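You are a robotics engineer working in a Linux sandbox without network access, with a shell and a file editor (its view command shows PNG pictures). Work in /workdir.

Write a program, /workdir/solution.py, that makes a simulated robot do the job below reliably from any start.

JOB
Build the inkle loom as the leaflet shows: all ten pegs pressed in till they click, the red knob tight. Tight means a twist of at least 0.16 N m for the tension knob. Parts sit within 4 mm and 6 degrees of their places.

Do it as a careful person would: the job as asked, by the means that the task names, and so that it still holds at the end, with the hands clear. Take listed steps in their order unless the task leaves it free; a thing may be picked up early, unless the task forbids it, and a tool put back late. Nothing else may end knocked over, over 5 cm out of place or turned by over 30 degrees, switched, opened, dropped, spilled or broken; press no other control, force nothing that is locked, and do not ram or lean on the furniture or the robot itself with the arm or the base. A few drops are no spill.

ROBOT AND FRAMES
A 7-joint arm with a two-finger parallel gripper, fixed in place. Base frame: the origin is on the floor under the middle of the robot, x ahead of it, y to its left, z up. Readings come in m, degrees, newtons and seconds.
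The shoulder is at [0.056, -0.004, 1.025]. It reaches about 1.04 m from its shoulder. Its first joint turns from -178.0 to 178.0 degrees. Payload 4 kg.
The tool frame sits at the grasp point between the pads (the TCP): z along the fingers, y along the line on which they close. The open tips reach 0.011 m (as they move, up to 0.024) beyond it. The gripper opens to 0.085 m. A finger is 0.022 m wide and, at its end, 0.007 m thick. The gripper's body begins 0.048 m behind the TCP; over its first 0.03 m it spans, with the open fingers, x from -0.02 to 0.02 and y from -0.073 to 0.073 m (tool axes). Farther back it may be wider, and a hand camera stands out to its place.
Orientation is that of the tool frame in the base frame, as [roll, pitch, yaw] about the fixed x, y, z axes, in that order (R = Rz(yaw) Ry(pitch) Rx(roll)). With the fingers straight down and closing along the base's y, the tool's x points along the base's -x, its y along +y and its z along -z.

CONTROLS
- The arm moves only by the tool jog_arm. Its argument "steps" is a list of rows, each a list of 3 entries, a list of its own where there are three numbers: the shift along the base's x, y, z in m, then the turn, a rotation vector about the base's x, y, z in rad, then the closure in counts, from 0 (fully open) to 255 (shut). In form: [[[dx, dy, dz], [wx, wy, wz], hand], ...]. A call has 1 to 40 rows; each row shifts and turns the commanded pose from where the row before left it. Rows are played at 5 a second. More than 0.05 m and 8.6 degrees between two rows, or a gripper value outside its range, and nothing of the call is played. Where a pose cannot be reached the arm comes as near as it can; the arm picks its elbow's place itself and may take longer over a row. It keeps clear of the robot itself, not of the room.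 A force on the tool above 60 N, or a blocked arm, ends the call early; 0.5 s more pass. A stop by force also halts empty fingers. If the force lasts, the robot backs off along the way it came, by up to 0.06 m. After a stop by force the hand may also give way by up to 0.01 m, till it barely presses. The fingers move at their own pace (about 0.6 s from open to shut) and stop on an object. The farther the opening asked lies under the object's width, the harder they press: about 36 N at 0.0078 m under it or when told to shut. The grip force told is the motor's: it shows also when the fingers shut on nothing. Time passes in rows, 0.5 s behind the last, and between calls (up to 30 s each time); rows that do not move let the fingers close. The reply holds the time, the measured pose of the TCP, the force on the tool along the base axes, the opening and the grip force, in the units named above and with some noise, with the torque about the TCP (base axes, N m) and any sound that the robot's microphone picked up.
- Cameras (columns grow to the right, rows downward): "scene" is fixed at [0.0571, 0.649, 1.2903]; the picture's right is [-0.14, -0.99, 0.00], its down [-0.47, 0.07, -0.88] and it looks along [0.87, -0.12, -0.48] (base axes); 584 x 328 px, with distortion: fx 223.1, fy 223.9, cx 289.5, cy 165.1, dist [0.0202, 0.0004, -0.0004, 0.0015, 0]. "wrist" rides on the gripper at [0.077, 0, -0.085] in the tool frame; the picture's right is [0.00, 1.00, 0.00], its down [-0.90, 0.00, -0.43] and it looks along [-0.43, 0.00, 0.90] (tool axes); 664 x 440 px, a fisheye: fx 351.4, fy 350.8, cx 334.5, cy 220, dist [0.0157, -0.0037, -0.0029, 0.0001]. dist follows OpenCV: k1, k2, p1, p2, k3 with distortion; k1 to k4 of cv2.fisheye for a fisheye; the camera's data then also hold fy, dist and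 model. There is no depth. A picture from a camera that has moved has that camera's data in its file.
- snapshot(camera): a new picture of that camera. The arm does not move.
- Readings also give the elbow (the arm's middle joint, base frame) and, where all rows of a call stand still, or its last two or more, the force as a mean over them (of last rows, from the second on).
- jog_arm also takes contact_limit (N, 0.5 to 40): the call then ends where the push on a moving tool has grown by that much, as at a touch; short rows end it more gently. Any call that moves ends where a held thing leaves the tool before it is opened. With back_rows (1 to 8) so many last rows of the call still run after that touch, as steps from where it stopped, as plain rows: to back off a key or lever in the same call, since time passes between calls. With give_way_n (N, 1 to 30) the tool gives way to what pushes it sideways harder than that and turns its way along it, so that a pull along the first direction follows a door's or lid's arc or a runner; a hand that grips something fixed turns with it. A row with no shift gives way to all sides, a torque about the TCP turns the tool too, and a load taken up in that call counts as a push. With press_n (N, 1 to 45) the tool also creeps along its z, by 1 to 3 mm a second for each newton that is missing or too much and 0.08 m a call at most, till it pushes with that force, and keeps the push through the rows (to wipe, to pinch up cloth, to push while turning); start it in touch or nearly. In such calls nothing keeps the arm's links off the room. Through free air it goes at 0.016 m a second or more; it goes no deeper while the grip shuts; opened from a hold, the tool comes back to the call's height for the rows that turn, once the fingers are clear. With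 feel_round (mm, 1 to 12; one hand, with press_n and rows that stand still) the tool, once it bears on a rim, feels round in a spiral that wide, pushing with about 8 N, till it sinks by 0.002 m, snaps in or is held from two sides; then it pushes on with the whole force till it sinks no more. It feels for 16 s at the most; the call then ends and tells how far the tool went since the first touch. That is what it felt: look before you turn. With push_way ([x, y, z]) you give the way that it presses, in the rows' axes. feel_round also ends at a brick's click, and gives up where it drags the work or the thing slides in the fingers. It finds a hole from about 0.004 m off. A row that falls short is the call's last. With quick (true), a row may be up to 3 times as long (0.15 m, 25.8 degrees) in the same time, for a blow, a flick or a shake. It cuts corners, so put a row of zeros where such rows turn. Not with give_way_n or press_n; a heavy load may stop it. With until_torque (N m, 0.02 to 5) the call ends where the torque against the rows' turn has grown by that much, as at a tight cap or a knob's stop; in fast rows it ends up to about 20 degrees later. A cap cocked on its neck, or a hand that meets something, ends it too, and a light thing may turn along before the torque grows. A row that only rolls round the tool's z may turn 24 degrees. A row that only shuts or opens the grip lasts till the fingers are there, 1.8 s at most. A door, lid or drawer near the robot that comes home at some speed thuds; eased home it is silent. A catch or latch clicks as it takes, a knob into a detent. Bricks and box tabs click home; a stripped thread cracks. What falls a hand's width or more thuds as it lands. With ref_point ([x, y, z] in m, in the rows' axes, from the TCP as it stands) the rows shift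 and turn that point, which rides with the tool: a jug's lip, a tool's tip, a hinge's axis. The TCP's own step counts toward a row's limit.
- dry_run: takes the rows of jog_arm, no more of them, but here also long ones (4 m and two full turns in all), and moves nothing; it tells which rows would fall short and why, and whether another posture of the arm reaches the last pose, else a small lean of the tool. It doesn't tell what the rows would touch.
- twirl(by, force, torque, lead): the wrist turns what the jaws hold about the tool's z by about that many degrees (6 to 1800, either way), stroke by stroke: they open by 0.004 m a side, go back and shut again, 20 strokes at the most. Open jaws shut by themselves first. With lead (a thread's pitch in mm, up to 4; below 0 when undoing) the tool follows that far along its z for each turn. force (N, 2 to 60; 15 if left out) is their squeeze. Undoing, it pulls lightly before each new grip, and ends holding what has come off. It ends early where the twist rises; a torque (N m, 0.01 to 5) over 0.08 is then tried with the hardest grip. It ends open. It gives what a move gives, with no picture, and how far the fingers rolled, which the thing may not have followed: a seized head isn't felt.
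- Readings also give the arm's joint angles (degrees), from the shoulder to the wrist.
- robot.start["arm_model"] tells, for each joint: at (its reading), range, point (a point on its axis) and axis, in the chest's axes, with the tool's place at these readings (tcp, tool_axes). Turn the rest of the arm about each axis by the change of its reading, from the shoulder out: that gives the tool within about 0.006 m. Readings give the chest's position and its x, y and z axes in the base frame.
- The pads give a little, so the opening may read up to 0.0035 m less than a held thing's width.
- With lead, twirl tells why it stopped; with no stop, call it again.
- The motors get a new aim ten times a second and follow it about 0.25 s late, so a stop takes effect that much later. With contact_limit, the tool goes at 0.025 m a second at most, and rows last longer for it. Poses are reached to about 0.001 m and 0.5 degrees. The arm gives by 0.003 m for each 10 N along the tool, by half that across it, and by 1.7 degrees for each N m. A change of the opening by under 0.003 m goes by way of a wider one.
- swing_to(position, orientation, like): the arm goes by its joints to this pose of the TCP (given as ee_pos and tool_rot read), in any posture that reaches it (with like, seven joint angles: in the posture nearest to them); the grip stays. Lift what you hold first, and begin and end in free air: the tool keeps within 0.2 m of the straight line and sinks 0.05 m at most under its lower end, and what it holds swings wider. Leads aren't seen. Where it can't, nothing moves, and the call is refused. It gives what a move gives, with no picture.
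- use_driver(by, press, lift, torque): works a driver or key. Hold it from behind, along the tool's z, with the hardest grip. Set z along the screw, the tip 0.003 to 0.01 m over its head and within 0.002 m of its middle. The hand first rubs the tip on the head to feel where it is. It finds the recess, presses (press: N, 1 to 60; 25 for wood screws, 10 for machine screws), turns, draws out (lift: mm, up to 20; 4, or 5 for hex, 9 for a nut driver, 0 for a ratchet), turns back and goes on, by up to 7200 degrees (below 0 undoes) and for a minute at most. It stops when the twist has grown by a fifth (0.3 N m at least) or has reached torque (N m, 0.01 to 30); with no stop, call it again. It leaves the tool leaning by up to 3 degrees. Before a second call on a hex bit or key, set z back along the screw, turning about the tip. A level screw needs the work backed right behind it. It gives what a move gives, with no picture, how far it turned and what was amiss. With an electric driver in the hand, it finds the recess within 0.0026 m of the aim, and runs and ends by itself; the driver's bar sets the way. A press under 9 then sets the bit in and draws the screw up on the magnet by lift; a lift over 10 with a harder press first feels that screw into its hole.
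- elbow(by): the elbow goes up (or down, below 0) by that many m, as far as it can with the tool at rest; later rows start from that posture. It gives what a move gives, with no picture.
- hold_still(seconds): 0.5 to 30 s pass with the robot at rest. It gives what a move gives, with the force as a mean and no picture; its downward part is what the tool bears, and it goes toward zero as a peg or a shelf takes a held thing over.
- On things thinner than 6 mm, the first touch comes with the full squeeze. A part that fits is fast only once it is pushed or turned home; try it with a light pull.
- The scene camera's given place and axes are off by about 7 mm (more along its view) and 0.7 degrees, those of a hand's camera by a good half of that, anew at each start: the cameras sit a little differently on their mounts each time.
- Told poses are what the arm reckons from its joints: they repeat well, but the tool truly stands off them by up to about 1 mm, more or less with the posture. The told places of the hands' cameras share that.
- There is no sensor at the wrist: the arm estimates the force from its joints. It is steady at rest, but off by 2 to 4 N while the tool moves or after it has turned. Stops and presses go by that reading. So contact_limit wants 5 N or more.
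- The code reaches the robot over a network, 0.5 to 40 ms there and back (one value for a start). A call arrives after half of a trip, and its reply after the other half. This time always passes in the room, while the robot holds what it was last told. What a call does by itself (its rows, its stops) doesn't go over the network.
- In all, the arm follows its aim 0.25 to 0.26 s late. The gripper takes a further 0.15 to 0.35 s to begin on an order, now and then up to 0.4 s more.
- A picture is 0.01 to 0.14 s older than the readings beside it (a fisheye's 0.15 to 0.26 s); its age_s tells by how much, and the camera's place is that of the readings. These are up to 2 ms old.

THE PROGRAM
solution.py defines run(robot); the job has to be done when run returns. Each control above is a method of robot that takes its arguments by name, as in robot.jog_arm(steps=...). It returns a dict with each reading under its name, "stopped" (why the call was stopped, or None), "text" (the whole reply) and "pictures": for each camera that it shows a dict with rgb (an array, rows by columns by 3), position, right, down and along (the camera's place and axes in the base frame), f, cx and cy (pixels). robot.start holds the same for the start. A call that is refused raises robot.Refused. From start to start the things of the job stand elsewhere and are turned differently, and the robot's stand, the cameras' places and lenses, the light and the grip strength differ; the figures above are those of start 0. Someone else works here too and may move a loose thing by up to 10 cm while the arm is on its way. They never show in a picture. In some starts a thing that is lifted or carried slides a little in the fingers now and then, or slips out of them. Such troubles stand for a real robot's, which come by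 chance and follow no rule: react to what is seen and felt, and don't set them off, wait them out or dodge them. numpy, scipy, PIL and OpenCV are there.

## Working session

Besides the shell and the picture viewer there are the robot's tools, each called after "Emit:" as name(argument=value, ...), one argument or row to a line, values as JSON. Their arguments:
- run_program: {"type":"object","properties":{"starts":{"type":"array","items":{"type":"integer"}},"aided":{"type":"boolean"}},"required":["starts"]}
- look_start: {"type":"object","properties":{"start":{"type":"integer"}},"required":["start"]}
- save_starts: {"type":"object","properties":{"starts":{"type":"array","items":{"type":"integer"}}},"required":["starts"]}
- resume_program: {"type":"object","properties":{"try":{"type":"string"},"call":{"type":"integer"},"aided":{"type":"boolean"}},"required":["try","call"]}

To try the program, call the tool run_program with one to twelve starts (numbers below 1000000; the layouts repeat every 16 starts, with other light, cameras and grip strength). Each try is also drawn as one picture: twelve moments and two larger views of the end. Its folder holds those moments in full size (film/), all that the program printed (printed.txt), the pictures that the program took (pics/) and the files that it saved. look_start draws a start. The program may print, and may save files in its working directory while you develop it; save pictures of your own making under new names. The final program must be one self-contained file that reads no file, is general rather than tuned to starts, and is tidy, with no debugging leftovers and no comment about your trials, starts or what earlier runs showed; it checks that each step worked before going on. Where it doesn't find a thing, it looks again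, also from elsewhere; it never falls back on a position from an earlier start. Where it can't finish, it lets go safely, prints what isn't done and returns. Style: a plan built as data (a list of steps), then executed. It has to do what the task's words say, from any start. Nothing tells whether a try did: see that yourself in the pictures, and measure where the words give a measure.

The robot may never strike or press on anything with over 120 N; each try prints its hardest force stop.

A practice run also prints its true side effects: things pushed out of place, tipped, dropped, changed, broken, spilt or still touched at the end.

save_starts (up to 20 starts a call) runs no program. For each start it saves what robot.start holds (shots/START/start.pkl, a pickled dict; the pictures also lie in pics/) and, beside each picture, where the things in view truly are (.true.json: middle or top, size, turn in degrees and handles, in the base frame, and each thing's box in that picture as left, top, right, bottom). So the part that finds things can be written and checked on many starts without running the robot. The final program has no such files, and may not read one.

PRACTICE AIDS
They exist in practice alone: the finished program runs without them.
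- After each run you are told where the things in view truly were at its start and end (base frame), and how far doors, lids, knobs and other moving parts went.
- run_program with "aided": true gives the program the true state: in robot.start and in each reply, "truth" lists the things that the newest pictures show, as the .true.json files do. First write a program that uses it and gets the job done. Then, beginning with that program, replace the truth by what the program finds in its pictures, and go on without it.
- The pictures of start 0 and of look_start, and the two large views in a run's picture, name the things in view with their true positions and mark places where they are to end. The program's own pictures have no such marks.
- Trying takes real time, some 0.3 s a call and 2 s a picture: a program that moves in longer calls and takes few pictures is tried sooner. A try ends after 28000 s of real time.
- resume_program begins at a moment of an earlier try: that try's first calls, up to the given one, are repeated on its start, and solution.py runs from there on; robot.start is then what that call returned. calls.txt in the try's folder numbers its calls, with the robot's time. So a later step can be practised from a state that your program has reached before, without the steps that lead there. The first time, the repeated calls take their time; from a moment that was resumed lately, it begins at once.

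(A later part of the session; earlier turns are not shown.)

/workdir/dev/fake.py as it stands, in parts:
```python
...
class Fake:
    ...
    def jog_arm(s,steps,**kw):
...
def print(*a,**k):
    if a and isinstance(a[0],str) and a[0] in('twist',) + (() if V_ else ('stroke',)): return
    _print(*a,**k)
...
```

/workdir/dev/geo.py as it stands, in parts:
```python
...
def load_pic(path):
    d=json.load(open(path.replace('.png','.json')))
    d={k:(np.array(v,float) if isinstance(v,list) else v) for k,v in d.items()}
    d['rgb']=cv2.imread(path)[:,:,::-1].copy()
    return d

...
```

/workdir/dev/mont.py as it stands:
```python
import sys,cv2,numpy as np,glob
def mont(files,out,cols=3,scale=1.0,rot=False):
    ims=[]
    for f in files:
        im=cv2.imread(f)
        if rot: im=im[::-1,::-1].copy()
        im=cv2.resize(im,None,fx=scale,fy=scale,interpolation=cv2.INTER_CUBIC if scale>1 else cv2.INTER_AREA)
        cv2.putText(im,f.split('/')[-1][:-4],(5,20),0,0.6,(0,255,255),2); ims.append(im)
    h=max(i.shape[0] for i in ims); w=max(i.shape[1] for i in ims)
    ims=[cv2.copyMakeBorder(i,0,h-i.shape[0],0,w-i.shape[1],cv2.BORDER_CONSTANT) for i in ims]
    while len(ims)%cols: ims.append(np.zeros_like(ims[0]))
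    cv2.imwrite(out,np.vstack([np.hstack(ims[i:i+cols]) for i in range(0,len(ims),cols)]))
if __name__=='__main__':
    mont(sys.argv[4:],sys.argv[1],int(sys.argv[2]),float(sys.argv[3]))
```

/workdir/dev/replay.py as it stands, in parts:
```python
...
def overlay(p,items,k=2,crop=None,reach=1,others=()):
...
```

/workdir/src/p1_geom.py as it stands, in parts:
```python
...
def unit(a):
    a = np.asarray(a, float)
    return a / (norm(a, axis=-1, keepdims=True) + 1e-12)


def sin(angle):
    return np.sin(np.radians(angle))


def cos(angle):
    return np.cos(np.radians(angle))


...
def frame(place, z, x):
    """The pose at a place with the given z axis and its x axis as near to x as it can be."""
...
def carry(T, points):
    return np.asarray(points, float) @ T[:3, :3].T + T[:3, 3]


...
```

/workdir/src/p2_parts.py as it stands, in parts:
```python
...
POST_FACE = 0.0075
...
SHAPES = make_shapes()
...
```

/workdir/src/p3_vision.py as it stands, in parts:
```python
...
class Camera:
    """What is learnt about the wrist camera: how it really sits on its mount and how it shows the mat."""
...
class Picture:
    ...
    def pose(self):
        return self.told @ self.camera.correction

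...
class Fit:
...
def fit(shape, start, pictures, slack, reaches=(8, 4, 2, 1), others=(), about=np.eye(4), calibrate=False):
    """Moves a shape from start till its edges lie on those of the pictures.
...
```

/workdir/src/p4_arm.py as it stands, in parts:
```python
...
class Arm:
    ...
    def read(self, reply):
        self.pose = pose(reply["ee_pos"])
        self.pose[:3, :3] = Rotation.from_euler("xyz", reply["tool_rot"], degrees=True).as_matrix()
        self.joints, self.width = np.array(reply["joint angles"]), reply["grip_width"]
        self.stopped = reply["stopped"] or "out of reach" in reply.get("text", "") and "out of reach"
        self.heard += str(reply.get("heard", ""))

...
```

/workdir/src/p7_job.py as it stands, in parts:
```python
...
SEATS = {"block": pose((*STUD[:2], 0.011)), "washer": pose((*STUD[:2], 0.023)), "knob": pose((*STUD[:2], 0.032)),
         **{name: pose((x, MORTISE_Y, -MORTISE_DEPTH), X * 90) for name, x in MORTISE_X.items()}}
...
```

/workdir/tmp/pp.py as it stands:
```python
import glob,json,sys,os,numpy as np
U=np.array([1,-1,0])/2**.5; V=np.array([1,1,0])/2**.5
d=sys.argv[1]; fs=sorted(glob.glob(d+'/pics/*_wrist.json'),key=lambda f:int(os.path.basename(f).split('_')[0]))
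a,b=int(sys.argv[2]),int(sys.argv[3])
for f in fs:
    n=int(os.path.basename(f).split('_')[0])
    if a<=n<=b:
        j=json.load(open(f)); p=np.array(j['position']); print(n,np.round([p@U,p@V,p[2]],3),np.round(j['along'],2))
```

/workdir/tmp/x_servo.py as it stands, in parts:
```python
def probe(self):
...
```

Emit:
run_program(
  starts=[327,328,329,330,331],
)

```text
start 327: the program ran to its end; ended at 1096 s after 711 calls; force stops 0; side effects: none; picture: runs/071_start327/film.png
truly, at the start (base frame, m): short post middle [0.719, 0.026, 0.758], turned -45.0 degrees; tall post middle [0.864, -0.034, 0.758], turned -45.0 degrees; medium post middle [0.784, -0.011, 0.758], turned -45.0 degrees; tension block middle [0.442, 0.237, 0.762], turned 73.0 degrees; brass washer middle [0.534, 0.166, 0.76], turned -45.0 degrees; warp peg middle [0.258, 0.456, 0.763], turned -45.0 degrees; warp peg middle [0.288, 0.427, 0.763], turned -45.0 degrees; warp peg middle [0.318, 0.397, 0.763], turned -45.0 degrees; warp peg middle [0.348, 0.367, 0.763], turned -45.0 degrees; warp peg middle [0.377, 0.338, 0.763], turned -45.0 degrees; warp peg middle [0.35, 0.548, 0.763], turned -45.0 degrees; warp peg middle [0.38, 0.519, 0.763], turned -45.0 degrees; warp peg middle [0.41, 0.489, 0.763], turned -45.0 degrees; warp peg middle [0.439, 0.459, 0.763], turned -45.0 degrees; warp peg middle [0.469, 0.43, 0.763], turned -45.0 degrees; tension knob middle [0.511, 0.084, 0.754], turned 110.0 degrees
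truly, at the end (base frame, m): short post middle [0.553, 0.39, 0.816], turned -45.0 degrees; tall post middle [0.613, 0.329, 0.876], turned -45.0 degrees; medium post middle [0.744, 0.199, 0.836], turned -45.0 degrees; tension block middle [0.662, 0.242, 0.796], turned -45.0 degrees; warp peg middle [0.716, 0.171, 0.894], turned -45.0 degrees; warp peg middle [0.717, 0.172, 0.813], turned -45.0 degrees; warp peg middle [0.585, 0.301, 0.934], turned -45.0 degrees; warp peg middle [0.586, 0.302, 0.854], turned -45.0 degrees; warp peg middle [0.587, 0.303, 0.814], turned -45.0 degrees; warp peg middle [0.717, 0.171, 0.853], turned -45.0 degrees; warp peg middle [0.585, 0.301, 0.974], turned -45.0 degrees; warp peg middle [0.585, 0.301, 0.894], turned -45.0 degrees; warp peg middle [0.526, 0.362, 0.854], turned -45.0 degrees; warp peg middle [0.526, 0.362, 0.814], turned -45.0 degrees; tension knob middle [0.682, 0.263, 0.817], turned 0.0 degrees; loom base middle [0.636, 0.281, 0.784], turned -45.0 degrees
The loom is built.

start 328: the program ran to its end; ended at 979 s after 680 calls; force stops 0; side effects: none; picture: runs/071_start328/film.png
truly, at the start (base frame, m): short post middle [0.866, -0.032, 0.758], turned 50.0 degrees; tall post middle [0.838, -0.223, 0.756], turned 156.0 degrees; medium post middle [0.657, -0.083, 0.758], turned -10.0 degrees; tension block middle [0.398, 0.123, 0.762], turned 9.0 degrees; brass washer middle [0.498, 0.06, 0.76], turned -45.0 degrees; warp peg middle [0.223, 0.35, 0.763], turned -45.0 degrees; warp peg middle [0.253, 0.321, 0.763], turned -45.0 degrees; warp peg middle [0.282, 0.291, 0.763], turned -45.0 degrees; warp peg middle [0.312, 0.261, 0.763], turned -45.0 degrees; warp peg middle [0.342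, 0.232, 0.763], turned -45.0 degrees; warp peg middle [0.315, 0.442, 0.763], turned -45.0 degrees; warp peg middle [0.345, 0.413, 0.763], turned -45.0 degrees; warp peg middle [0.374, 0.383, 0.763], turned -45.0 degrees; warp peg middle [0.404, 0.353, 0.763], turned -45.0 degrees; warp peg middle [0.434, 0.324, 0.763], turned -45.0 degrees; tension knob middle [0.763, 0.008, 0.759], turned -171.0 degrees
truly, at the end (base frame, m): short post middle [0.518, 0.283, 0.816], turned -45.0 degrees; tall post middle [0.578, 0.222, 0.876], turned -45.0 degrees; medium post middle [0.71, 0.093, 0.836], turned -45.0 degrees; tension block middle [0.626, 0.135, 0.796], turned -45.0 degrees; warp peg middle [0.682, 0.065, 0.893], turned -45.0 degrees; warp peg middle [0.684, 0.067, 0.813], turned -45.0 degrees; warp peg middle [0.55, 0.194, 0.934], turned -45.0 degrees; warp peg middle [0.552, 0.196, 0.854], turned -45.0 degrees; warp peg middle [0.552, 0.196, 0.814], turned -45.0 degrees; warp peg middle [0.683, 0.066, 0.853], turned -45.0 degrees; warp peg middle [0.55, 0.194, 0.973], turned -45.0 degrees; warp peg middle [0.551, 0.195, 0.894], turned -45.0 degrees; warp peg middle [0.491, 0.256, 0.854], turned -45.0 degrees; warp peg middle [0.491, 0.256, 0.814], turned -45.0 degrees; tension knob middle [0.647, 0.157, 0.817], turned -9.0 degrees; loom base middle [0.601, 0.175, 0.784], turned -45.0 degrees
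The loom is built.

start 329: the program ran to its end; ended at 1218 s after 813 calls; force stops 0; side effects: none; picture: runs/071_start329/film.png
truly, at the start (base frame, m): short post middle [0.691, 0.073, 0.758], turned 179.0 degrees; tall post middle [0.899, 0.002, 0.758], turned -45.0 degrees; medium post middle [0.82, 0.025, 0.758], turned -45.0 degrees; tension block middle [0.471, 0.236, 0.762], turned -173.0 degrees; brass washer middle [0.569, 0.202, 0.76], turned -45.0 degrees; warp peg middle [0.294, 0.492, 0.763], turned -45.0 degrees; warp peg middle [0.323, 0.462, 0.763], turned -45.0 degrees; warp peg middle [0.353, 0.433, 0.763], turned -45.0 degrees; warp peg middle [0.383, 0.403, 0.763], turned -45.0 degrees; warp peg middle [0.412, 0.373, 0.763], turned -45.0 degrees; warp peg middle [0.386, 0.584, 0.763], turned -45.0 degrees; warp peg middle [0.415, 0.554, 0.763], turned -45.0 degrees; warp peg middle [0.445, 0.524, 0.763], turned -45.0 degrees; warp peg middle [0.475, 0.495, 0.763], turned -45.0 degrees; warp peg middle [0.504, 0.465, 0.763], turned -45.0 degrees; tension knob middle [0.877, 0.144, 0.759], turned 28.0 degrees
truly, at the end (base frame, m): short post middle [0.595, 0.422, 0.816], turned -47.0 degrees; tall post middle [0.652, 0.36, 0.876], turned -47.0 degrees; medium post middle [0.779, 0.226, 0.836], turned -47.0 degrees; tension block middle [0.698, 0.272, 0.796], turned -46.0 degrees; warp peg middle [0.75, 0.199, 0.895], turned -47.0 degrees; warp peg middle [0.752, 0.2, 0.813], turned -47.0 degrees; warp peg middle [0.623, 0.333, 0.934], turned -47.0 degrees; warp peg middle [0.624, 0.334, 0.854], turned -47.0 degrees; warp peg middle [0.625, 0.334, 0.814], turned -47.0 degrees; warp peg middle [0.751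, 0.199, 0.853], turned -46.0 degrees; warp peg middle [0.622, 0.332, 0.974], turned -47.0 degrees; warp peg middle [0.623, 0.333, 0.894], turned -47.0 degrees; warp peg middle [0.566, 0.396, 0.854], turned -47.0 degrees; warp peg middle [0.567, 0.396, 0.814], turned -47.0 degrees; tension knob middle [0.719, 0.292, 0.817], turned -85.0 degrees; loom base middle [0.673, 0.311, 0.784], turned -47.0 degrees
put the washer on the stud: a move was cut short (stopped in row 2: the held thing left the tool; the commanded pose is now the measured one)
The loom is built.

start 330: the program ran to its end; ended at 1298 s after 843 calls; force stops 0; side effects: none; picture: runs/071_start330/film.png
truly, at the start (base frame, m): short post middle [0.87, 0.122, 0.758], turned 105.0 degrees; tall post middle [1.007, -0.031, 0.755], turned -163.0 degrees; medium post middle [0.635, 0.171, 0.758], turned -41.0 degrees; tension block middle [0.527, 0.315, 0.762], turned -45.0 degrees; brass washer middle [0.604, 0.237, 0.76], turned -45.0 degrees; warp peg middle [0.329, 0.527, 0.763], turned -45.0 degrees; warp peg middle [0.359, 0.498, 0.763], turned -45.0 degrees; warp peg middle [0.388, 0.468, 0.763], turned -45.0 degrees; warp peg middle [0.418, 0.438, 0.763], turned -45.0 degrees; warp peg middle [0.448, 0.409, 0.763], turned -45.0 degrees; warp peg middle [0.421, 0.619, 0.763], turned -45.0 degrees; warp peg middle [0.451, 0.59, 0.763], turned -45.0 degrees; warp peg middle [0.48, 0.56, 0.763], turned -45.0 degrees; warp peg middle [0.51, 0.53, 0.763], turned -45.0 degrees; warp peg middle [0.54, 0.5, 0.763], turned -45.0 degrees; tension knob middle [0.412, 0.324, 0.753], turned 112.0 degrees
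truly, at the end (base frame, m): short post middle [0.626, 0.453, 0.816], turned -51.0 degrees; tall post middle [0.679, 0.386, 0.876], turned -51.0 degrees; medium post middle [0.797, 0.244, 0.836], turned -51.0 degrees; tension block middle [0.719, 0.297, 0.796], turned -51.0 degrees; warp peg middle [0.766, 0.219, 0.893], turned -51.0 degrees; warp peg middle [0.768, 0.22, 0.813], turned -51.0 degrees; warp peg middle [0.649, 0.362, 0.933], turned -51.0 degrees; warp peg middle [0.65, 0.362, 0.853], turned -51.0 degrees; warp peg middle [0.651, 0.363, 0.813], turned -50.0 degrees; warp peg middle [0.766, 0.219, 0.853], turned -51.0 degrees; warp peg middle [0.648, 0.361, 0.974], turned -51.0 degrees; warp peg middle [0.649, 0.362, 0.893], turned -51.0 degrees; warp peg middle [0.596, 0.428, 0.854], turned -50.0 degrees; warp peg middle [0.594, 0.427, 0.812], turned -51.0 degrees; tension knob middle [0.741, 0.315, 0.817], turned 2.0 degrees; loom base middle [0.697, 0.337, 0.784], turned -51.0 degrees
stand the tall post in its mortise: the tall post lies where it cannot be taken
stand the tall post in its mortise: the tall post lies where it cannot be taken
The loom is built.

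start 331: the program ran to its end; ended at 1260 s after 849 calls; force stops 0; side effects: none; picture: runs/071_start331/film.png
truly, at the start (base frame, m): short post middle [0.692, 0.06, 0.758], turned -69.0 degrees; tall post middle [0.899, 0.002, 0.758], turned -45.0 degrees; medium post middle [0.82, 0.025, 0.758], turned -45.0 degrees; tension block middle [0.441, 0.317, 0.762], turned 140.0 degrees; brass washer middle [0.569, 0.202, 0.76], turned -45.0 degrees; warp peg middle [0.294, 0.492, 0.763], turned -45.0 degrees; warp peg middle [0.323, 0.462, 0.763], turned -45.0 degrees; warp peg middle [0.353, 0.433, 0.763], turned -45.0 degrees; warp peg middle [0.383, 0.403, 0.763], turned -45.0 degrees; warp peg middle [0.412, 0.373, 0.763], turned -45.0 degrees; warp peg middle [0.386, 0.584, 0.763], turned -45.0 degrees; warp peg middle [0.415, 0.554, 0.763], turned -45.0 degrees; warp peg middle [0.445, 0.524, 0.763], turned -45.0 degrees; warp peg middle [0.475, 0.495, 0.763], turned -45.0 degrees; warp peg middle [0.504, 0.465, 0.763], turned -45.0 degrees; tension knob middle [0.586, 0.062, 0.748], turned -178.0 degrees
truly, at the end (base frame, m): short post middle [0.601, 0.419, 0.816], turned -47.0 degrees; tall post middle [0.658, 0.356, 0.876], turned -47.0 degrees; medium post middle [0.784, 0.221, 0.836], turned -47.0 degrees; tension block middle [0.703, 0.266, 0.796], turned -47.0 degrees; warp peg middle [0.755, 0.194, 0.894], turned -47.0 degrees; warp peg middle [0.757, 0.196, 0.813], turned -48.0 degrees; warp peg middle [0.629, 0.329, 0.934], turned -47.0 degrees; warp peg middle [0.63, 0.33, 0.853], turned -47.0 degrees; warp peg middle [0.631, 0.331, 0.814], turned -47.0 degrees; warp peg middle [0.757, 0.195, 0.853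], turned -47.0 degrees; warp peg middle [0.628, 0.328, 0.974], turned -47.0 degrees; warp peg middle [0.63, 0.33, 0.893], turned -47.0 degrees; warp peg middle [0.572, 0.393, 0.854], turned -47.0 degrees; warp peg middle [0.572, 0.393, 0.814], turned -47.0 degrees; tension knob middle [0.724, 0.288, 0.817], turned 117.0 degrees; loom base middle [0.679, 0.307, 0.784], turned -47.0 degrees
set the tension block over the stud: a move was cut short (stopped in row 14: the held thing left the tool; the commanded pose is now the measured one)
start the knob on the stud: a move was cut short (stopped in row 7: the held thing left the tool; the commanded pose is now the measured one)
The loom is built.
```

```bash
cd /workdir; python3 tmp/pp.py runs/071_start330 330 1100 | awk '{printf "%s %s %s %s; ", $1,$2,$3,$4}' | cut -c1-6000; ls runs/071_start330/film
```

```text
332 [0.31 0.781 0.941]; 337 [0.305 0.757 1.006]; 340 [0.468 0.744 0.997]; 343 [0.586 0.657 0.996]; 347 [0.474 0.608 0.939]; 354 [0.109 0.63 0.918]; 360 [0.104 0.582 0.922]; 364 [-0.035 0.652 1.087]; 367 [0.145 0.639 1.088]; 370 [0.322 0.627 1.087]; 373 [0.487 0.618 1.087]; 376 [0.611 0.57 1.082]; 380 [0.272 0.598 1.; 383 [0.401 0.529 0.993]; 389 [0.321 0.647 0.928]; 396 [0.262 0.525 0.91; 402 [0.275 0.592 1.; 405 [0.402 0.523 0.993]; 409 [0.236 0.511 0.939]; 416 [0.377 0.605 0.936]; 422 [0.374 0.556 0.941]; 425 [0.135 0.714 1.032]; 428 [0.278 0.681 1.024]; 432 [-0.186 0.629 1.087]; 435 [-0.009 0.643 1.087]; 438 [0.172 0.656 1.087]; 441 [0.347 0.667 1.087]; 444 [0.521 0.674 1.087]; 447 [0.253 0.728 1.165]; 450 [0.114 0.721 1.023]; 453 [0.256 0.688 1.03; 457 [0.041 0.658 1.077]; 460 [0.221 0.631 1.077]; 463 [0.394 0.606 1.077]; 466 [0.554 0.588 1.077]; 469 [0.673 0.538 1.072]; 472 [0.253 0.729 1.165]; 475 [0.641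 0.666 0.985]; 478 [0.738 0.568 0.972]; 486 [0.615 0.632 0.995]; 489 [0.715 0.528 0.981]; 492 [0.639 0.647 0.941]; 499 [0.349 0.57 0.94; 506 [0.368 0.63 1.003]; 509 [0.489 0.55 0.988]; 512 [0.474 0.643 0.928]; 519 [0.41 0.538 0.908]; 526 [0.409 0.633 1.003]; 529 [0.527 0.547 0.988]; 532 [0.415 0.547 0.939]; 539 [0.193 0.623 0.935]; 545 [0.189 0.573 0.939]; 548 [-0.008 0.647 0.951]; 551 [0.09 0.595 0.906]; 554 [0.028 0.608 0.908]; 562 [0.103 0.574 0.967]; 565 [0.105 0.584 0.896]; 581 [-0.044 0.646 0.952]; 584 [0.068 0.659 0.941]; 588 [-0.014 0.607 0.908]; 595 [0.103 0.574 1.007]; 598 [0.106 0.586 0.938]; 617 [-0.007 0.517 0.952]; 621 [0.105 0.525 0.942]; 624 [0.028 0.477 0.908]; 631 [0.189 0.566 0.966]; 634 [0.189 0.577 0.896]; 648 [-0.041 0.515 0.951]; 651 [0.069 0.53 0.941]; 654 [-0.013 0.477 0.908]; 662 [0.188 0.567 1.006]; 665 [0.189 0.577 0.937]; 681 [-0.08 0.644 0.952]; 684 [0.029 0.664 0.942]; 687 [-0.056 0.606 0.908]; 695 [0.188 0.567 1.046]; 698 [0.19 0.578 0.977]; 715 [-0.077 0.513 0.951]; 718 [0.032 0.538 0.941]; 721 [-0.057 0.477 0.908]; 729 [0.188 0.566 1.088]; 732 [0.191 0.575 1.019]; 756 [-0.117 0.643 0.95; 759 [-0.008 0.669 0.942]; 765 [-0.099 0.607 0.907]; 772 [0.19 0.565 1.127]; 775 [0.19 0.577 1.058]; 801 [-0.113 0.512 0.952]; 804 [-0.006 0.544 0.942]; 807 [-0.098 0.477 0.908]; 814 [0.372 0.547 0.967]; 817 [0.373 0.559 0.896]; 831 [-0.142 0.613 0.934]; 834 [-0.046 0.675 0.943]; 838 [-0.14 0.607 0.908]; 845 [0.371 0.55 1.006]; 848 [0.372 0.561 0.938]; 863 [-0.147 0.511 0.953]; 866 [-0.042 0.55 0.943]; 869 [-0.141 0.477 0.908]; 876 [0.358 0.55 1.045]; 879 [0.359 0.56 0.974]; 898 [0.254 0.731 1.204]; 
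00_0s.png
01_37s.png
02_108s.png
03_167s.png
04_233s.png
05_325s.png
06_404s.png
07_559s.png
08_790s.png
09_975s.png
10_1141s.png
11_1298s.png
```

View /workdir/runs/071_start330/film.png

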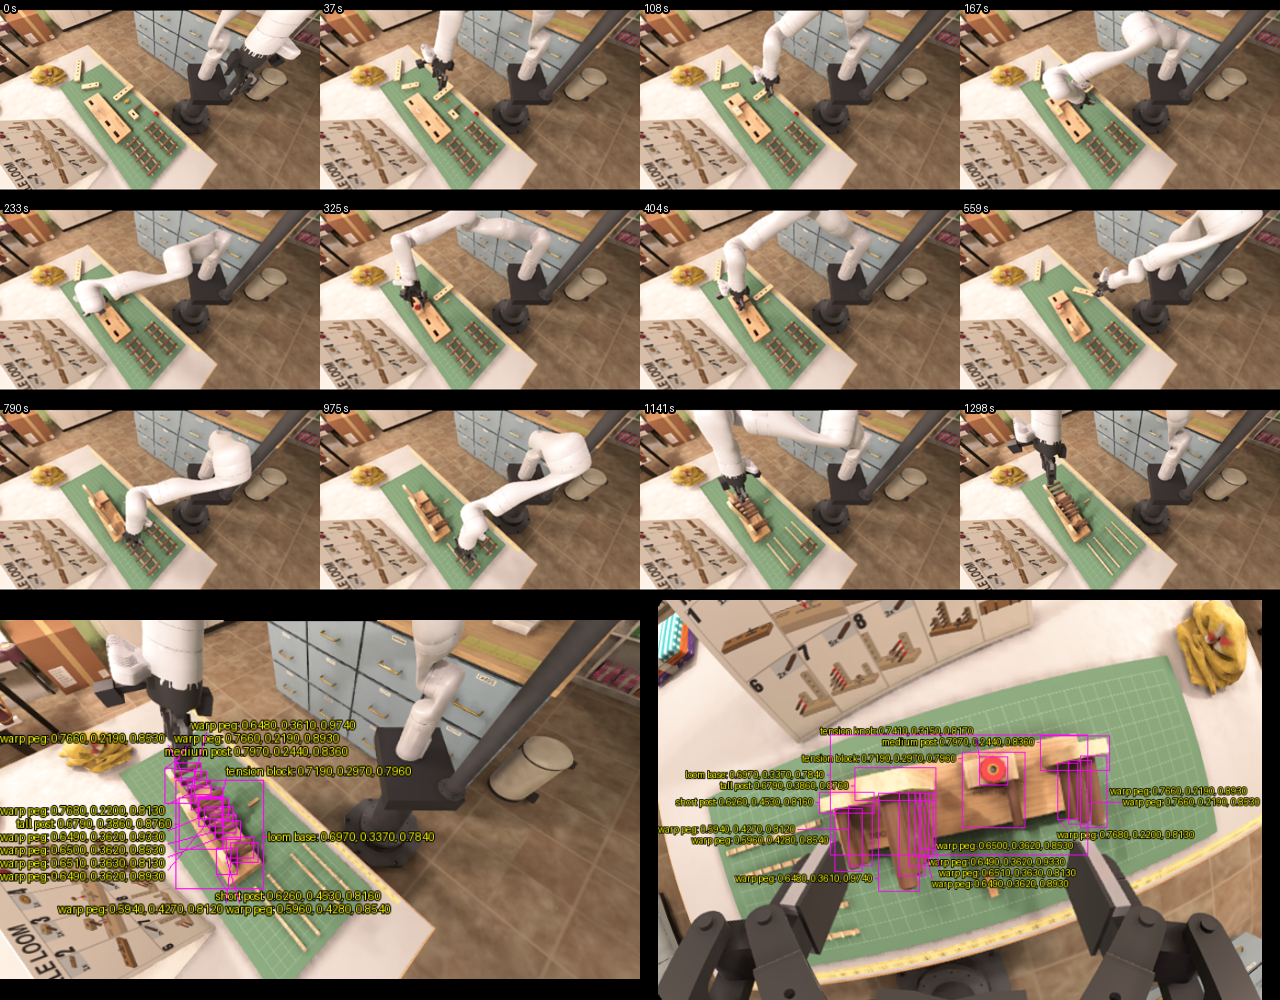

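```bash
cd /workdir; P=runs/071_start330/pics; python3 dev/mont.py tmp/m.png 3 0.8 $P/{565,581,584,595,598,617,621,631,634}_wrist.png
```

```text
(no output)
```

View /workdir/tmp/m.png

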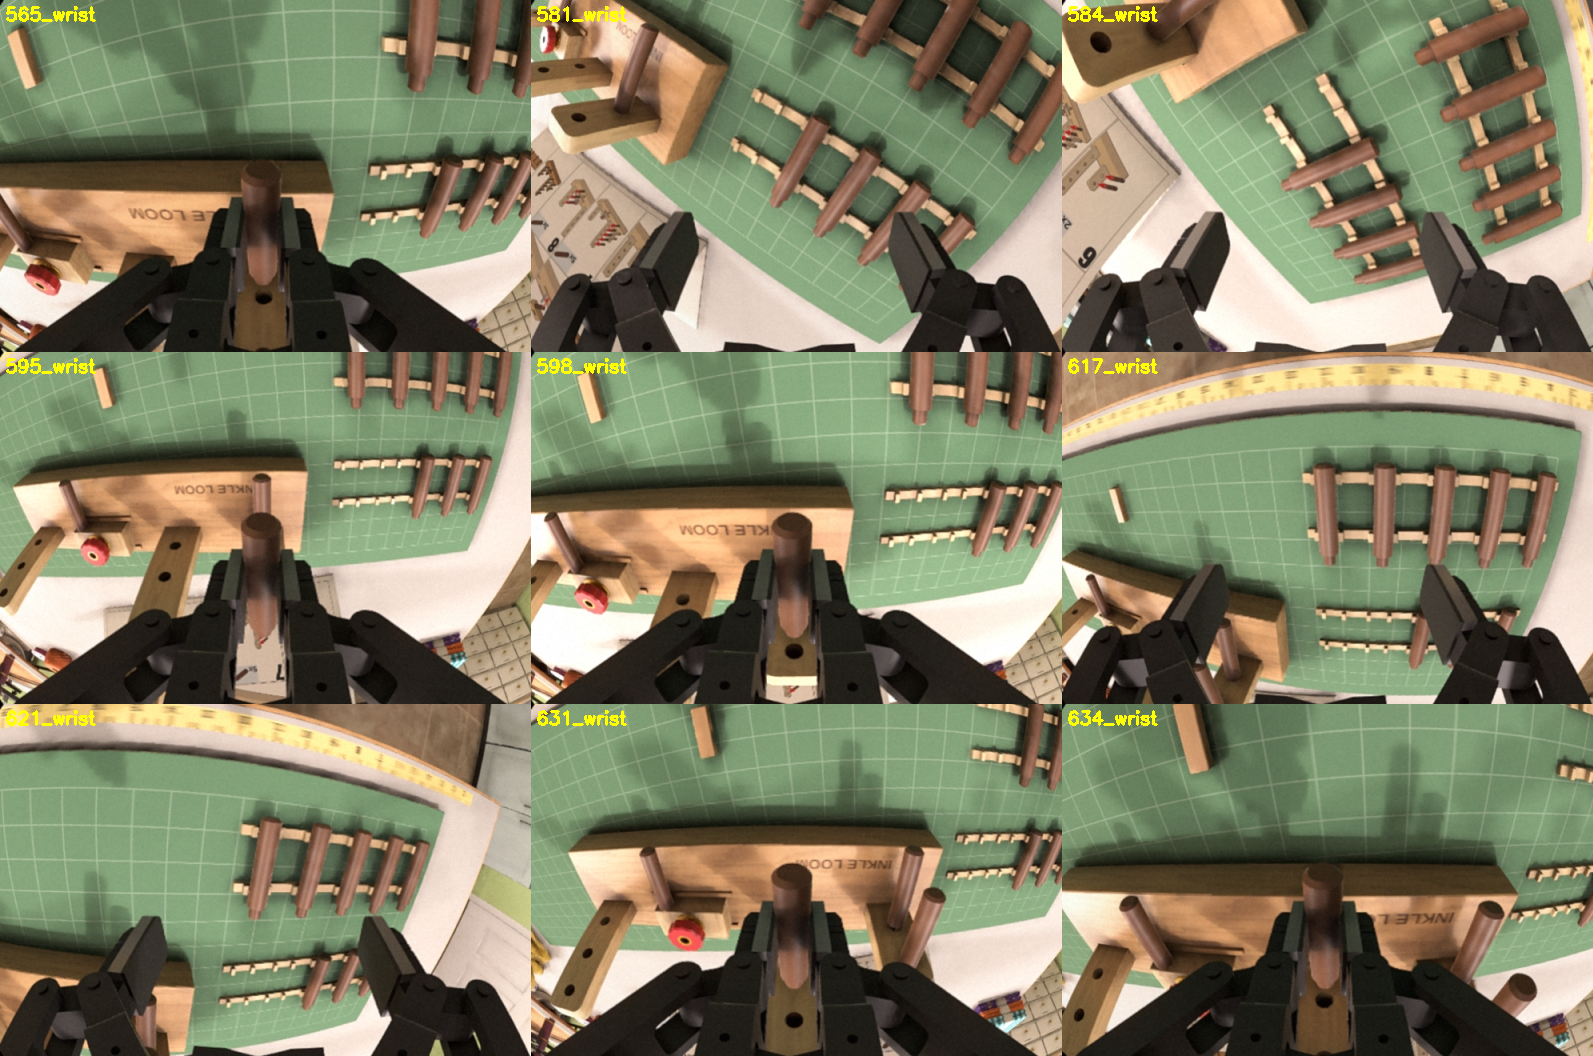

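```bash
cd /workdir; cat > tmp/a.py <<'EOF'
import cv2,numpy as np,glob,json,os
P='runs/071_start330/pics/'
def crop(f,x,y,w=70,k=7):
    im=cv2.imread(f); c=cv2.getRectSubPix(im,(w,w),(x,y)); c=cv2.resize(c,None,fx=k,fy=k,interpolation=cv2.INTER_CUBIC)
    return (255*(c/255.)**0.6).astype(np.uint8)
a=[crop(P+'581_wrist.png',118,130),crop(P+'631_wrist.png',462,275),crop(P+'617_wrist.png',210,400),crop(P+'584_wrist.png',85,35)]
cv2.imwrite('tmp/m.png',np.vstack([np.hstack(a[:2]),np.hstack(a[2:])]))
EOF
python3 tmp/a.py; awk 'NR>=515 && NR<=580' runs/071_start330/calls.txt | tr '\n' ';' | sed 's/ s jog_arm//g'; python3 - <<'EOF'
import glob,os
fs=sorted(glob.glob('/workdir/runs/071_start330/pics/*_wrist.png'),key=lambda f:int(os.path.basename(f).split('_')[0]))[1:]
calls=[l.split()[0] for l in open('/workdir/runs/071_start330/calls.txt') if 'snapshot' in l]
print(); print([(os.path.basename(f)[:3],c) for f,c in zip(fs,calls) if 545<int(os.path.basename(f).split('_')[0])<650])
EOF
```

```text
515 795.7;516 795.7 s snapshot;517 796.7;518 797.4;519 797.4 s snapshot;520 798.2;521 800.5;522 803.3;523 805.7;524 807.8;525 809.9;526 812.0;527 814.3;528 816.4;529 818.5;530 820.7;531 821.8;532 822.9;533 825.5;534 826.2;535 826.2 s snapshot;536 828.0;537 829.5;538 829.5 s snapshot;539 833.1;540 833.8;541 833.8 s snapshot;542 834.8;543 836.5;544 837.7;545 838.6;546 840.2;547 841.0;548 841.0 s snapshot;549 842.0;550 842.7;551 842.7 s snapshot;552 843.5;553 845.7;554 847.9;555 850.0;556 852.1;557 854.3;558 856.4;559 858.6;560 860.7;561 862.9;562 865.0;563 867.1;564 869.2;565 871.4;566 872.5;567 873.4;568 875.2;569 875.9;570 875.9 s snapshot;571 878.1;572 879.6;573 879.6 s snapshot;574 882.8;575 883.6;576 883.6 s snapshot;577 884.7;578 886.5;579 887.7;580 888.6;
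[('548', '503'), ('551', '506'), ('554', '509'), ('562', '516'), ('565', '519'), ('581', '535'), ('584', '538'), ('588', '541'), ('595', '548'), ('598', '551'), ('617', '570'), ('621', '573'), ('624', '576'), ('631', '583'), ('634', '586'), ('648', '600')]
```

View /workdir/tmp/m.png

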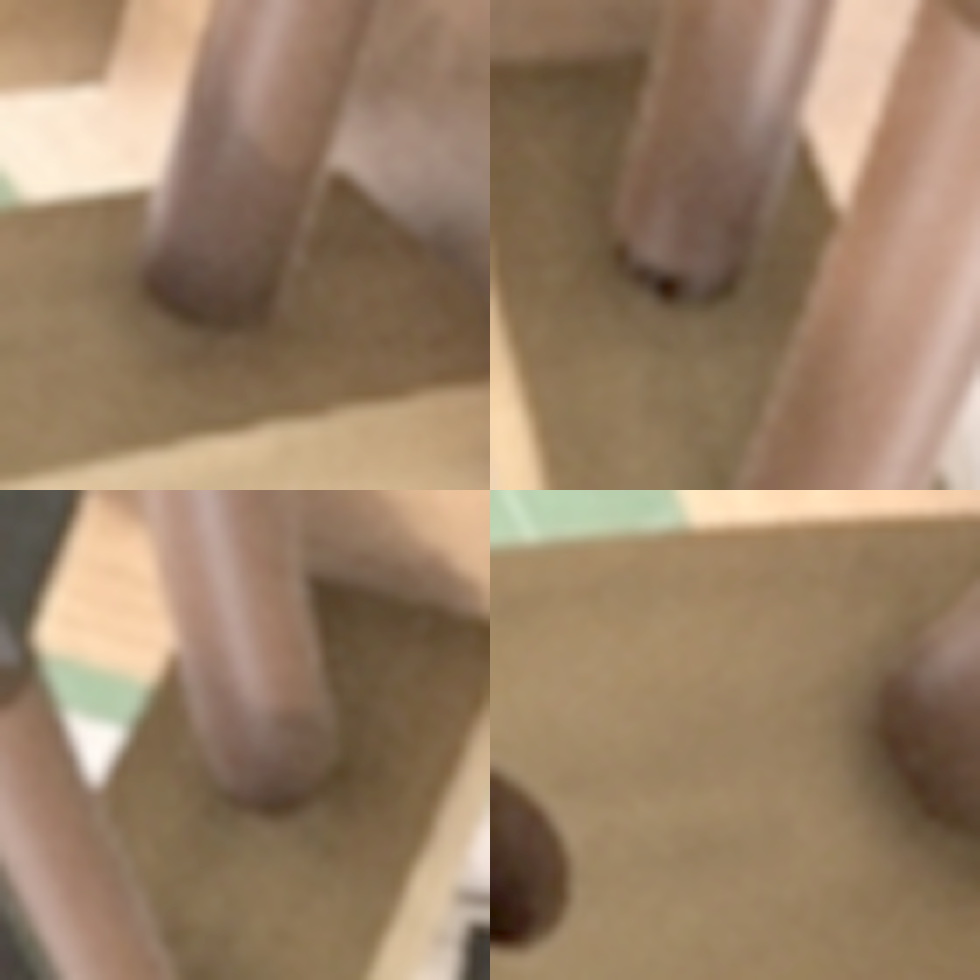

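```bash
cd /workdir; grep -oh "\] [a-z][a-z ,;:'()]*snap[a-z ,;:'()]*\|\['[^]]*'\]" runs/*/log.txt | sort | uniq -c | sort -rn | head -12; cat > solution.py <<'EOF'
import numpy as np
from scipy.spatial.transform import Rotation
np.set_printoptions(precision=1, suppress=True)
def show(tag, r):
    T = r.get("truth", [])
    post = [t for t in T if t["name"] == "short post"]
    pegs = [t for t in T if t["name"] == "warp peg" and t["centre"][2] > 0.8]
    s = ""
    if post and pegs:
        a = np.radians(post[0]["yaw"]); U, V = np.array([np.cos(a), np.sin(a), 0]), np.array([-np.sin(a), np.cos(a), 0])
        d = np.array(pegs[0]["centre"]) - post[0]["centre"]
        s = f"{np.array([d @ U, d @ V, d[2]]) * 1000} tilt {pegs[0]['tilt']} post {post[0]['tilt']} {np.array(post[0]['centre']) * 1000}"
    print(tag, s, "F", np.array(r["force"]), r.get("heard", ""), (r["stopped"] or "")[:30])
def run(robot):
    r = robot.start; show("start", r)
    R = Rotation.from_euler("xyz", r["tool_rot"], degrees=True).as_matrix(); z = R[:, 2]
    robot.snapshot(camera="scene")
    show("still", robot.jog_arm(steps=[[[0, 0, 0], [0, 0, 0], 255]]))
    show("open", robot.jog_arm(steps=[[[0, 0, 0], [0, 0, 0], 177]]))
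    show("back", robot.jog_arm(steps=[[(-0.035 * z).tolist(), [0, 0, 0], 177]] * 2))
    show("pic", robot.snapshot(camera="wrist"))
    show("down", robot.jog_arm(steps=[[(0.014 * z).tolist(), [0, 0, 0], 177]] * 5))
    show("shut", robot.jog_arm(steps=[[[0, 0, 0], [0, 0, 0], 255]]))
    for i in range(4):
        show("pull", robot.jog_arm(steps=[[[-0.0008, -0.0006, 0], [0, 0, 0], 255]] * 2))
EOF
```

```text
(no output)
```

Emit:
resume_program(
  try="071_start330",
  call=530,
  aided=true,
)

```text
start 330: the program crashed; ended at 824 s after 5 calls; force stops 0; side effects: none; picture: runs/072_start330/film.png
truly, at the start (base frame, m): short post middle [0.87, 0.122, 0.758], turned 105.0 degrees; tall post middle [1.007, -0.031, 0.755], turned -163.0 degrees; medium post middle [0.635, 0.171, 0.758], turned -41.0 degrees; tension block middle [0.527, 0.315, 0.762], turned -45.0 degrees; brass washer middle [0.604, 0.237, 0.76], turned -45.0 degrees; warp peg middle [0.329, 0.527, 0.763], turned -45.0 degrees; warp peg middle [0.359, 0.498, 0.763], turned -45.0 degrees; warp peg middle [0.388, 0.468, 0.763], turned -45.0 degrees; warp peg middle [0.418, 0.438, 0.763], turned -45.0 degrees; warp peg middle [0.448, 0.409, 0.763], turned -45.0 degrees; warp peg middle [0.421, 0.619, 0.763], turned -45.0 degrees; warp peg middle [0.451, 0.59, 0.763], turned -45.0 degrees; warp peg middle [0.48, 0.56, 0.763], turned -45.0 degrees; warp peg middle [0.51, 0.53, 0.763], turned -45.0 degrees; warp peg middle [0.54, 0.5, 0.763], turned -45.0 degrees; tension knob middle [0.412, 0.324, 0.753], turned 112.0 degrees
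truly, at the end (base frame, m): short post middle [0.626, 0.452, 0.816], turned -51.0 degrees; tall post middle [0.68, 0.387, 0.876], turned -51.0 degrees; medium post middle [0.798, 0.245, 0.836], turned -50.0 degrees; tension block middle [0.718, 0.296, 0.796], turned -51.0 degrees; brass washer middle [0.74, 0.314, 0.808], turned -65.0 degrees; warp peg middle [0.329, 0.527, 0.763], turned -45.0 degrees; warp peg middle [0.359, 0.498, 0.763], turned -45.0 degrees; warp peg middle [0.389, 0.468, 0.763], turned -45.0 degrees; warp peg middle [0.418, 0.438, 0.763], turned -45.0 degrees; warp peg middle [0.448, 0.408, 0.763], turned -45.0 degrees; warp peg middle [0.421, 0.619, 0.763], turned -45.0 degrees; warp peg middle [0.451, 0.59, 0.763], turned -45.0 degrees; warp peg middle [0.48, 0.56, 0.763], turned -45.0 degrees; warp peg middle [0.51, 0.53, 0.763], turned -45.0 degrees; warp peg middle [0.596, 0.428, 0.814], turned -50.0 degrees; tension knob middle [0.74, 0.314, 0.817], turned 2.0 degrees
start [  0.5 -39.    0. ] tilt 89 post 89 [627. 454. 816.] F [ 0.2  0.4 -1. ] snap 
still [  0.4 -37.6   0. ] tilt 89 post 89 [627. 453. 816.] F [0.1 1.8 0.2]  
open [ -0.2 -38.4  -2. ] tilt 91 post 91 [626. 452. 816.] F [ 0.2  1.1 -0.2]  
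back [ -0.2 -38.4  -2. ] tilt 91 post 91 [626. 452. 816.] F [ 0.3 -0.2  1.3]  
Traceback (most recent call last):
  File "solution.py", line 21, in run
    show("pic", robot.snapshot(camera="wrist"))
    ~~~~^^^^^^^^^^^^^^^^^^^^^^^^^^^^^^^^^^^^^^^
  File "solution.py", line 13, in show
    print(tag, s, "F", np.array(r["force"]), r.get("heard", ""), (r["stopped"] or "")[:30])
                                ~^^^^^^^^^
KeyError: 'force'
```

```bash
cd /workdir; cp solution.py tmp/probe.py; cp tmp/final_071.py solution.py
```

```text
(no output)
```

```bash
cd /workdir; cat > tmp/a.py <<'EOF'
exec(open('/workdir/dev/replay.py').read())
P='runs/071_start330/pics/%03d_wrist.png'
cam=Camera()
def pic(n,w):
    d=geo.load_pic(P%n); told=frame(d['position'],np.array(d['along']),np.array(d['right']))
    mount=frame((0.077,0,-0.085),unit(np.array([-0.43,0,0.90])),np.array([0,1.,0]))
    return Picture(d,told@inv(mount),w,cam)
B0=pose((0.697,0.337,0.785),Z*-51); ims=[]
for n,w in ((581,0.085),(595,0.0144),(617,0.085),(631,0.0144),(634,0.0144),(662,0.0144),(695,0.0144),(814,0.0144)):
    p=pic(n,w)
    b=max((fit(SHAPES['base'],B0@pose((x,y,0)),[p],(0.005,0.005,0.004,0.6,0.6,2),(14,8,4,2,1)) for x in (-0.003,0.003) for y in (-0.003,0.003)),key=Fit.merit)
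    out='%d base %.2f'%(n,b.support); items=[]
    for h in (0.056,0.096):
        if h>0.06 and n<600: continue
        H=b.pose@SEATS['short post']@pose((0,h,POST_FACE),X*-90)
        f=max((fit(SHAPES['peg'],H@pose(Y*y),[p],(0.002,0.004,0.0002,0.3,0.1,2),(6,3,2,1)) for y in (0,-0.003,-0.006)),key=Fit.merit)
        out+='  peg sup %.2f n%d end %s'%(f.support,f.count,(carry(inv(H)@f.pose,-0.07*Y)+0.07*Y)*1000); items.append((SHAPES['peg'],f.pose))
    print(out); ims.append(overlay(p,items[:1],4,(400,500)))
cv2.imwrite('tmp/m.png',np.vstack([np.hstack(ims[:4]),np.hstack(ims[4:])])[...,::-1])
EOF
python3 tmp/a.py; grep -h "twist_in" runs/062_start310/log.txt runs/04*/log.txt | grep -o "\] *[a-z][a-z ,]*$" | sed 's/ *$//' | sort | uniq -c | sort -rn | head; grep -h "twist_in" runs/*/log.txt | grep -o "[0-9]\] [a-z].*$" | cut -c4-50 | sort | uniq -c | sort -rn | head
```

```text
581 base 0.62  peg sup 0.81 n138 end [-0.14 -2.67  0.01]
595 base 0.68  peg sup 0.60 n138 end [ 1.13 -2.58  0.02]
617 base 0.81  peg sup 0.89 n35 end [-2.33 -5.99 -0.02]  peg sup 0.00 n0 end [ 0.  0. -0.]
631 base 0.65  peg sup 0.91 n138 end [-1.69 -8.77 -0.01]  peg sup 0.92 n89 end [-3.08 -3.12  0.05]
634 base 0.70  peg sup 0.70 n79 end [-2.72 -3.84  0.04]  peg sup 0.68 n53 end [-5.91 -2.69  0.24]
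662 base 0.64  peg sup 0.81 n138 end [-4.03 -2.12  0.02]  peg sup 0.79 n139 end [-4.73 -2.77  0.05]
695 base 0.69  peg sup 0.78 n138 end [ 1.35 -2.57 -0.02]  peg sup 0.80 n138 end [ 1.46  0.9  -0.  ]
814 base 0.68  peg sup 0.74 n92 end [-3.31 -2.62  0.07]  peg sup 0.48 n39 end [ 0.5  -4.26 -0.  ]
    114 ] snap
     18 snap  
      4 w14.4 q [  66   70   75   66  -74   76 -137]   
      4 w14.4 q [  6  51 -57  61  45  63 170]   
      4 w14.4 q [  44   54   47   40  -42   84 -152]   
      3 w14.5 q [  25   59   48   56  -52   73 -118]   
      3 w14.4 q [  68   61   66   80  -65   66 -133]   
      3 w14.4 q [  6  51 -58  61  46  64 170]   
      3 w14.4 q [  6  51 -58  61  46  63 170]   
      3 w14.4 q [  59   54   60   90  -62   60 -118]   
      3 w14.4 q [  53   50   59   58  -50   79 -141]   
```

View /workdir/tmp/m.png

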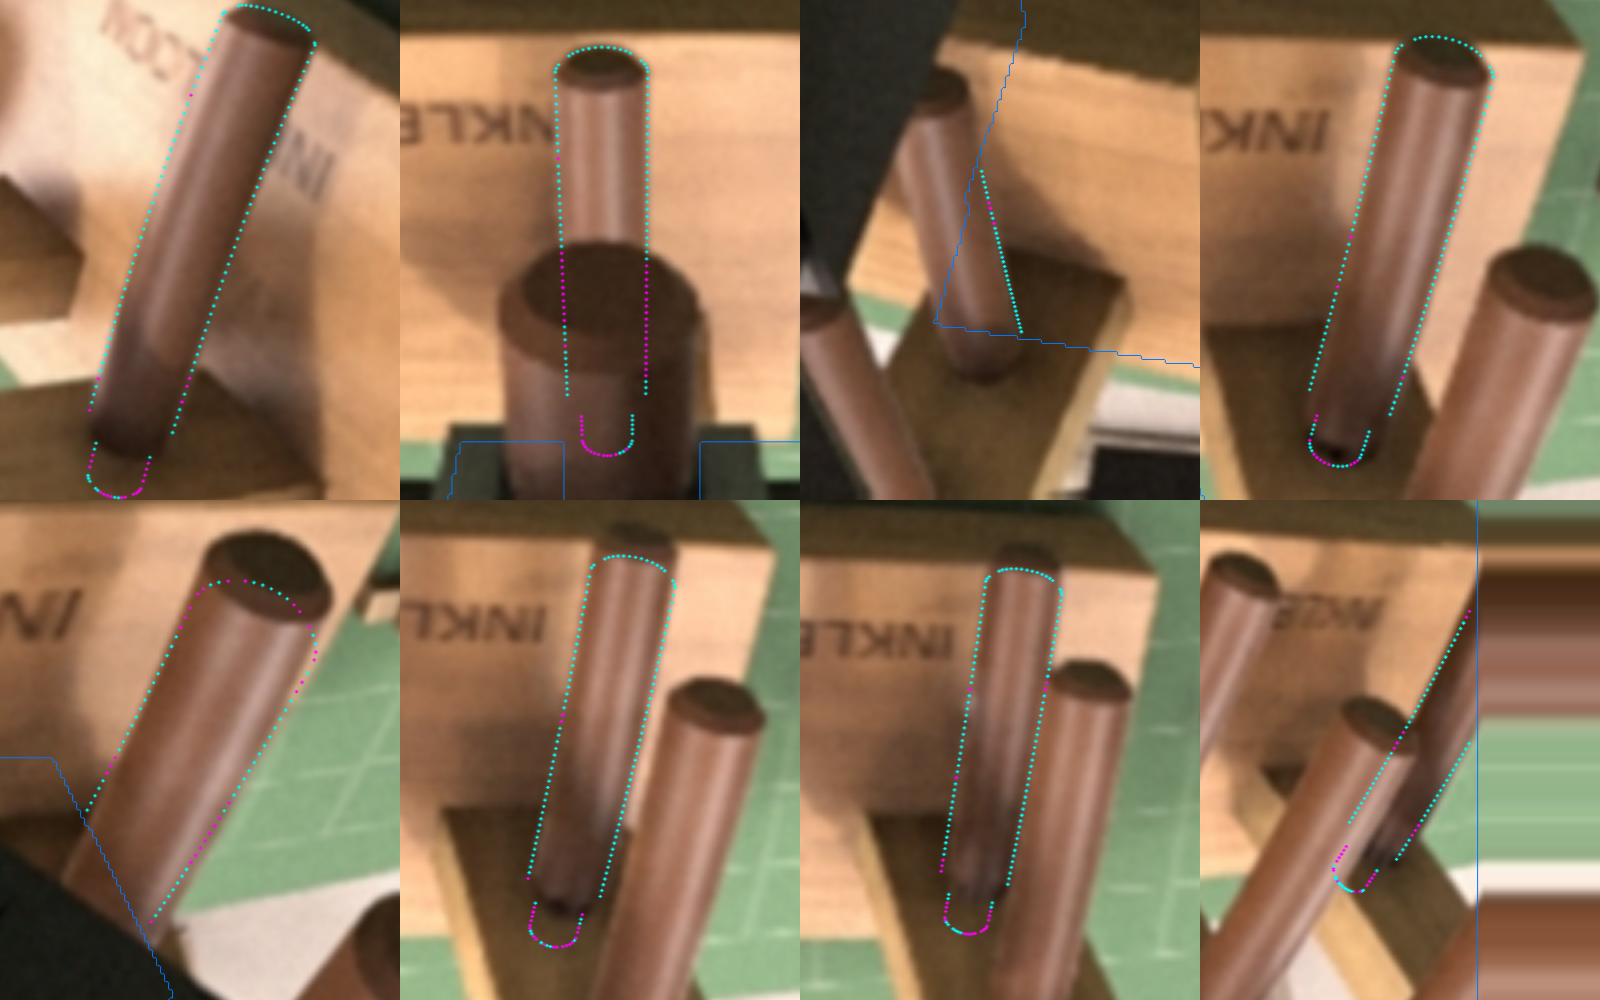

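```bash
cd /workdir; python3 - <<'EOF'
s=open('tmp/probe.py').read().split('def run')[0]
s+='''def run(robot):
    r = robot.start; show("start", r)
    for i in range(7):
        show("pull", robot.jog_arm(steps=[[[-0.00039, -0.00031, 0], [0, 0, 0], 255]] * 2))
'''
open('solution.py','w').write(s)
EOF
```

```text
(no output)
```

Emit:
resume_program(
  try="071_start330",
  call=530,
  aided=true,
)

```text
start 330: the program ran to its end; ended at 827 s after 7 calls; force stops 0; side effects: loom peg is still touched; picture: runs/073_start330/film.png
truly, at the start (base frame, m): short post middle [0.87, 0.122, 0.758], turned 105.0 degrees; tall post middle [1.007, -0.031, 0.755], turned -163.0 degrees; medium post middle [0.635, 0.171, 0.758], turned -41.0 degrees; tension block middle [0.527, 0.315, 0.762], turned -45.0 degrees; brass washer middle [0.604, 0.237, 0.76], turned -45.0 degrees; warp peg middle [0.329, 0.527, 0.763], turned -45.0 degrees; warp peg middle [0.359, 0.498, 0.763], turned -45.0 degrees; warp peg middle [0.388, 0.468, 0.763], turned -45.0 degrees; warp peg middle [0.418, 0.438, 0.763], turned -45.0 degrees; warp peg middle [0.448, 0.409, 0.763], turned -45.0 degrees; warp peg middle [0.421, 0.619, 0.763], turned -45.0 degrees; warp peg middle [0.451, 0.59, 0.763], turned -45.0 degrees; warp peg middle [0.48, 0.56, 0.763], turned -45.0 degrees; warp peg middle [0.51, 0.53, 0.763], turned -45.0 degrees; warp peg middle [0.54, 0.5, 0.763], turned -45.0 degrees; tension knob middle [0.412, 0.324, 0.753], turned 112.0 degrees
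truly, at the end (base frame, m): short post middle [0.623, 0.451, 0.817], turned -50.0 degrees; tall post middle [0.679, 0.387, 0.876], turned -50.0 degrees; medium post middle [0.797, 0.245, 0.836], turned -50.0 degrees; tension block middle [0.717, 0.295, 0.796], turned -50.0 degrees; brass washer middle [0.739, 0.314, 0.808], turned -65.0 degrees; warp peg middle [0.329, 0.527, 0.763], turned -45.0 degrees; warp peg middle [0.359, 0.498, 0.763], turned -45.0 degrees; warp peg middle [0.389, 0.468, 0.763], turned -45.0 degrees; warp peg middle [0.418, 0.438, 0.763], turned -45.0 degrees; warp peg middle [0.448, 0.408, 0.763], turned -45.0 degrees; warp peg middle [0.421, 0.619, 0.763], turned -45.0 degrees; warp peg middle [0.451, 0.589, 0.763], turned -45.0 degrees; warp peg middle [0.48, 0.56, 0.763], turned -45.0 degrees; warp peg middle [0.51, 0.53, 0.763], turned -45.0 degrees; warp peg middle [0.594, 0.426, 0.817], turned -50.0 degrees; tension knob middle [0.739, 0.314, 0.817], turned 2.0 degrees
start [  0.5 -39.    0. ] tilt 89 post 89 [627. 454. 816.] F [ 0.2  0.4 -1. ] snap 
pull [  1.2 -38.3   0. ] tilt 89 post 90 [626. 453. 816.] F [1.1 1.9 1.2]  
pull [  1.2 -38.3   0. ] tilt 89 post 90 [626. 453. 816.] F [0.  1.2 1. ]  
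pull [  0.5 -39.    0. ] tilt 89 post 92 [626. 452. 816.] F [1.2 2.5 0.3]  
pull [  1.2 -38.3   0. ] tilt 89 post 92 [625. 452. 816.] F [ 2.6  1.5 -0.2]  
pull [ -0.9 -38.4   0. ] tilt 89 post 92 [625. 451. 816.] F [ 3.5  2.6 -1.2]  
pull [ -0.3 -37.6  -1. ] tilt 89 post 92 [624. 451. 817.] F [ 3.3  3.9 -0.5]  
pull [  0.5 -38.3   0. ] tilt 89 post 92 [623. 451. 817.] F [3.1 3.  0.5]
```

```bash
cd /workdir; cp solution.py tmp/probe2.py; cp tmp/final_071.py solution.py
```

```text
(no output)
```

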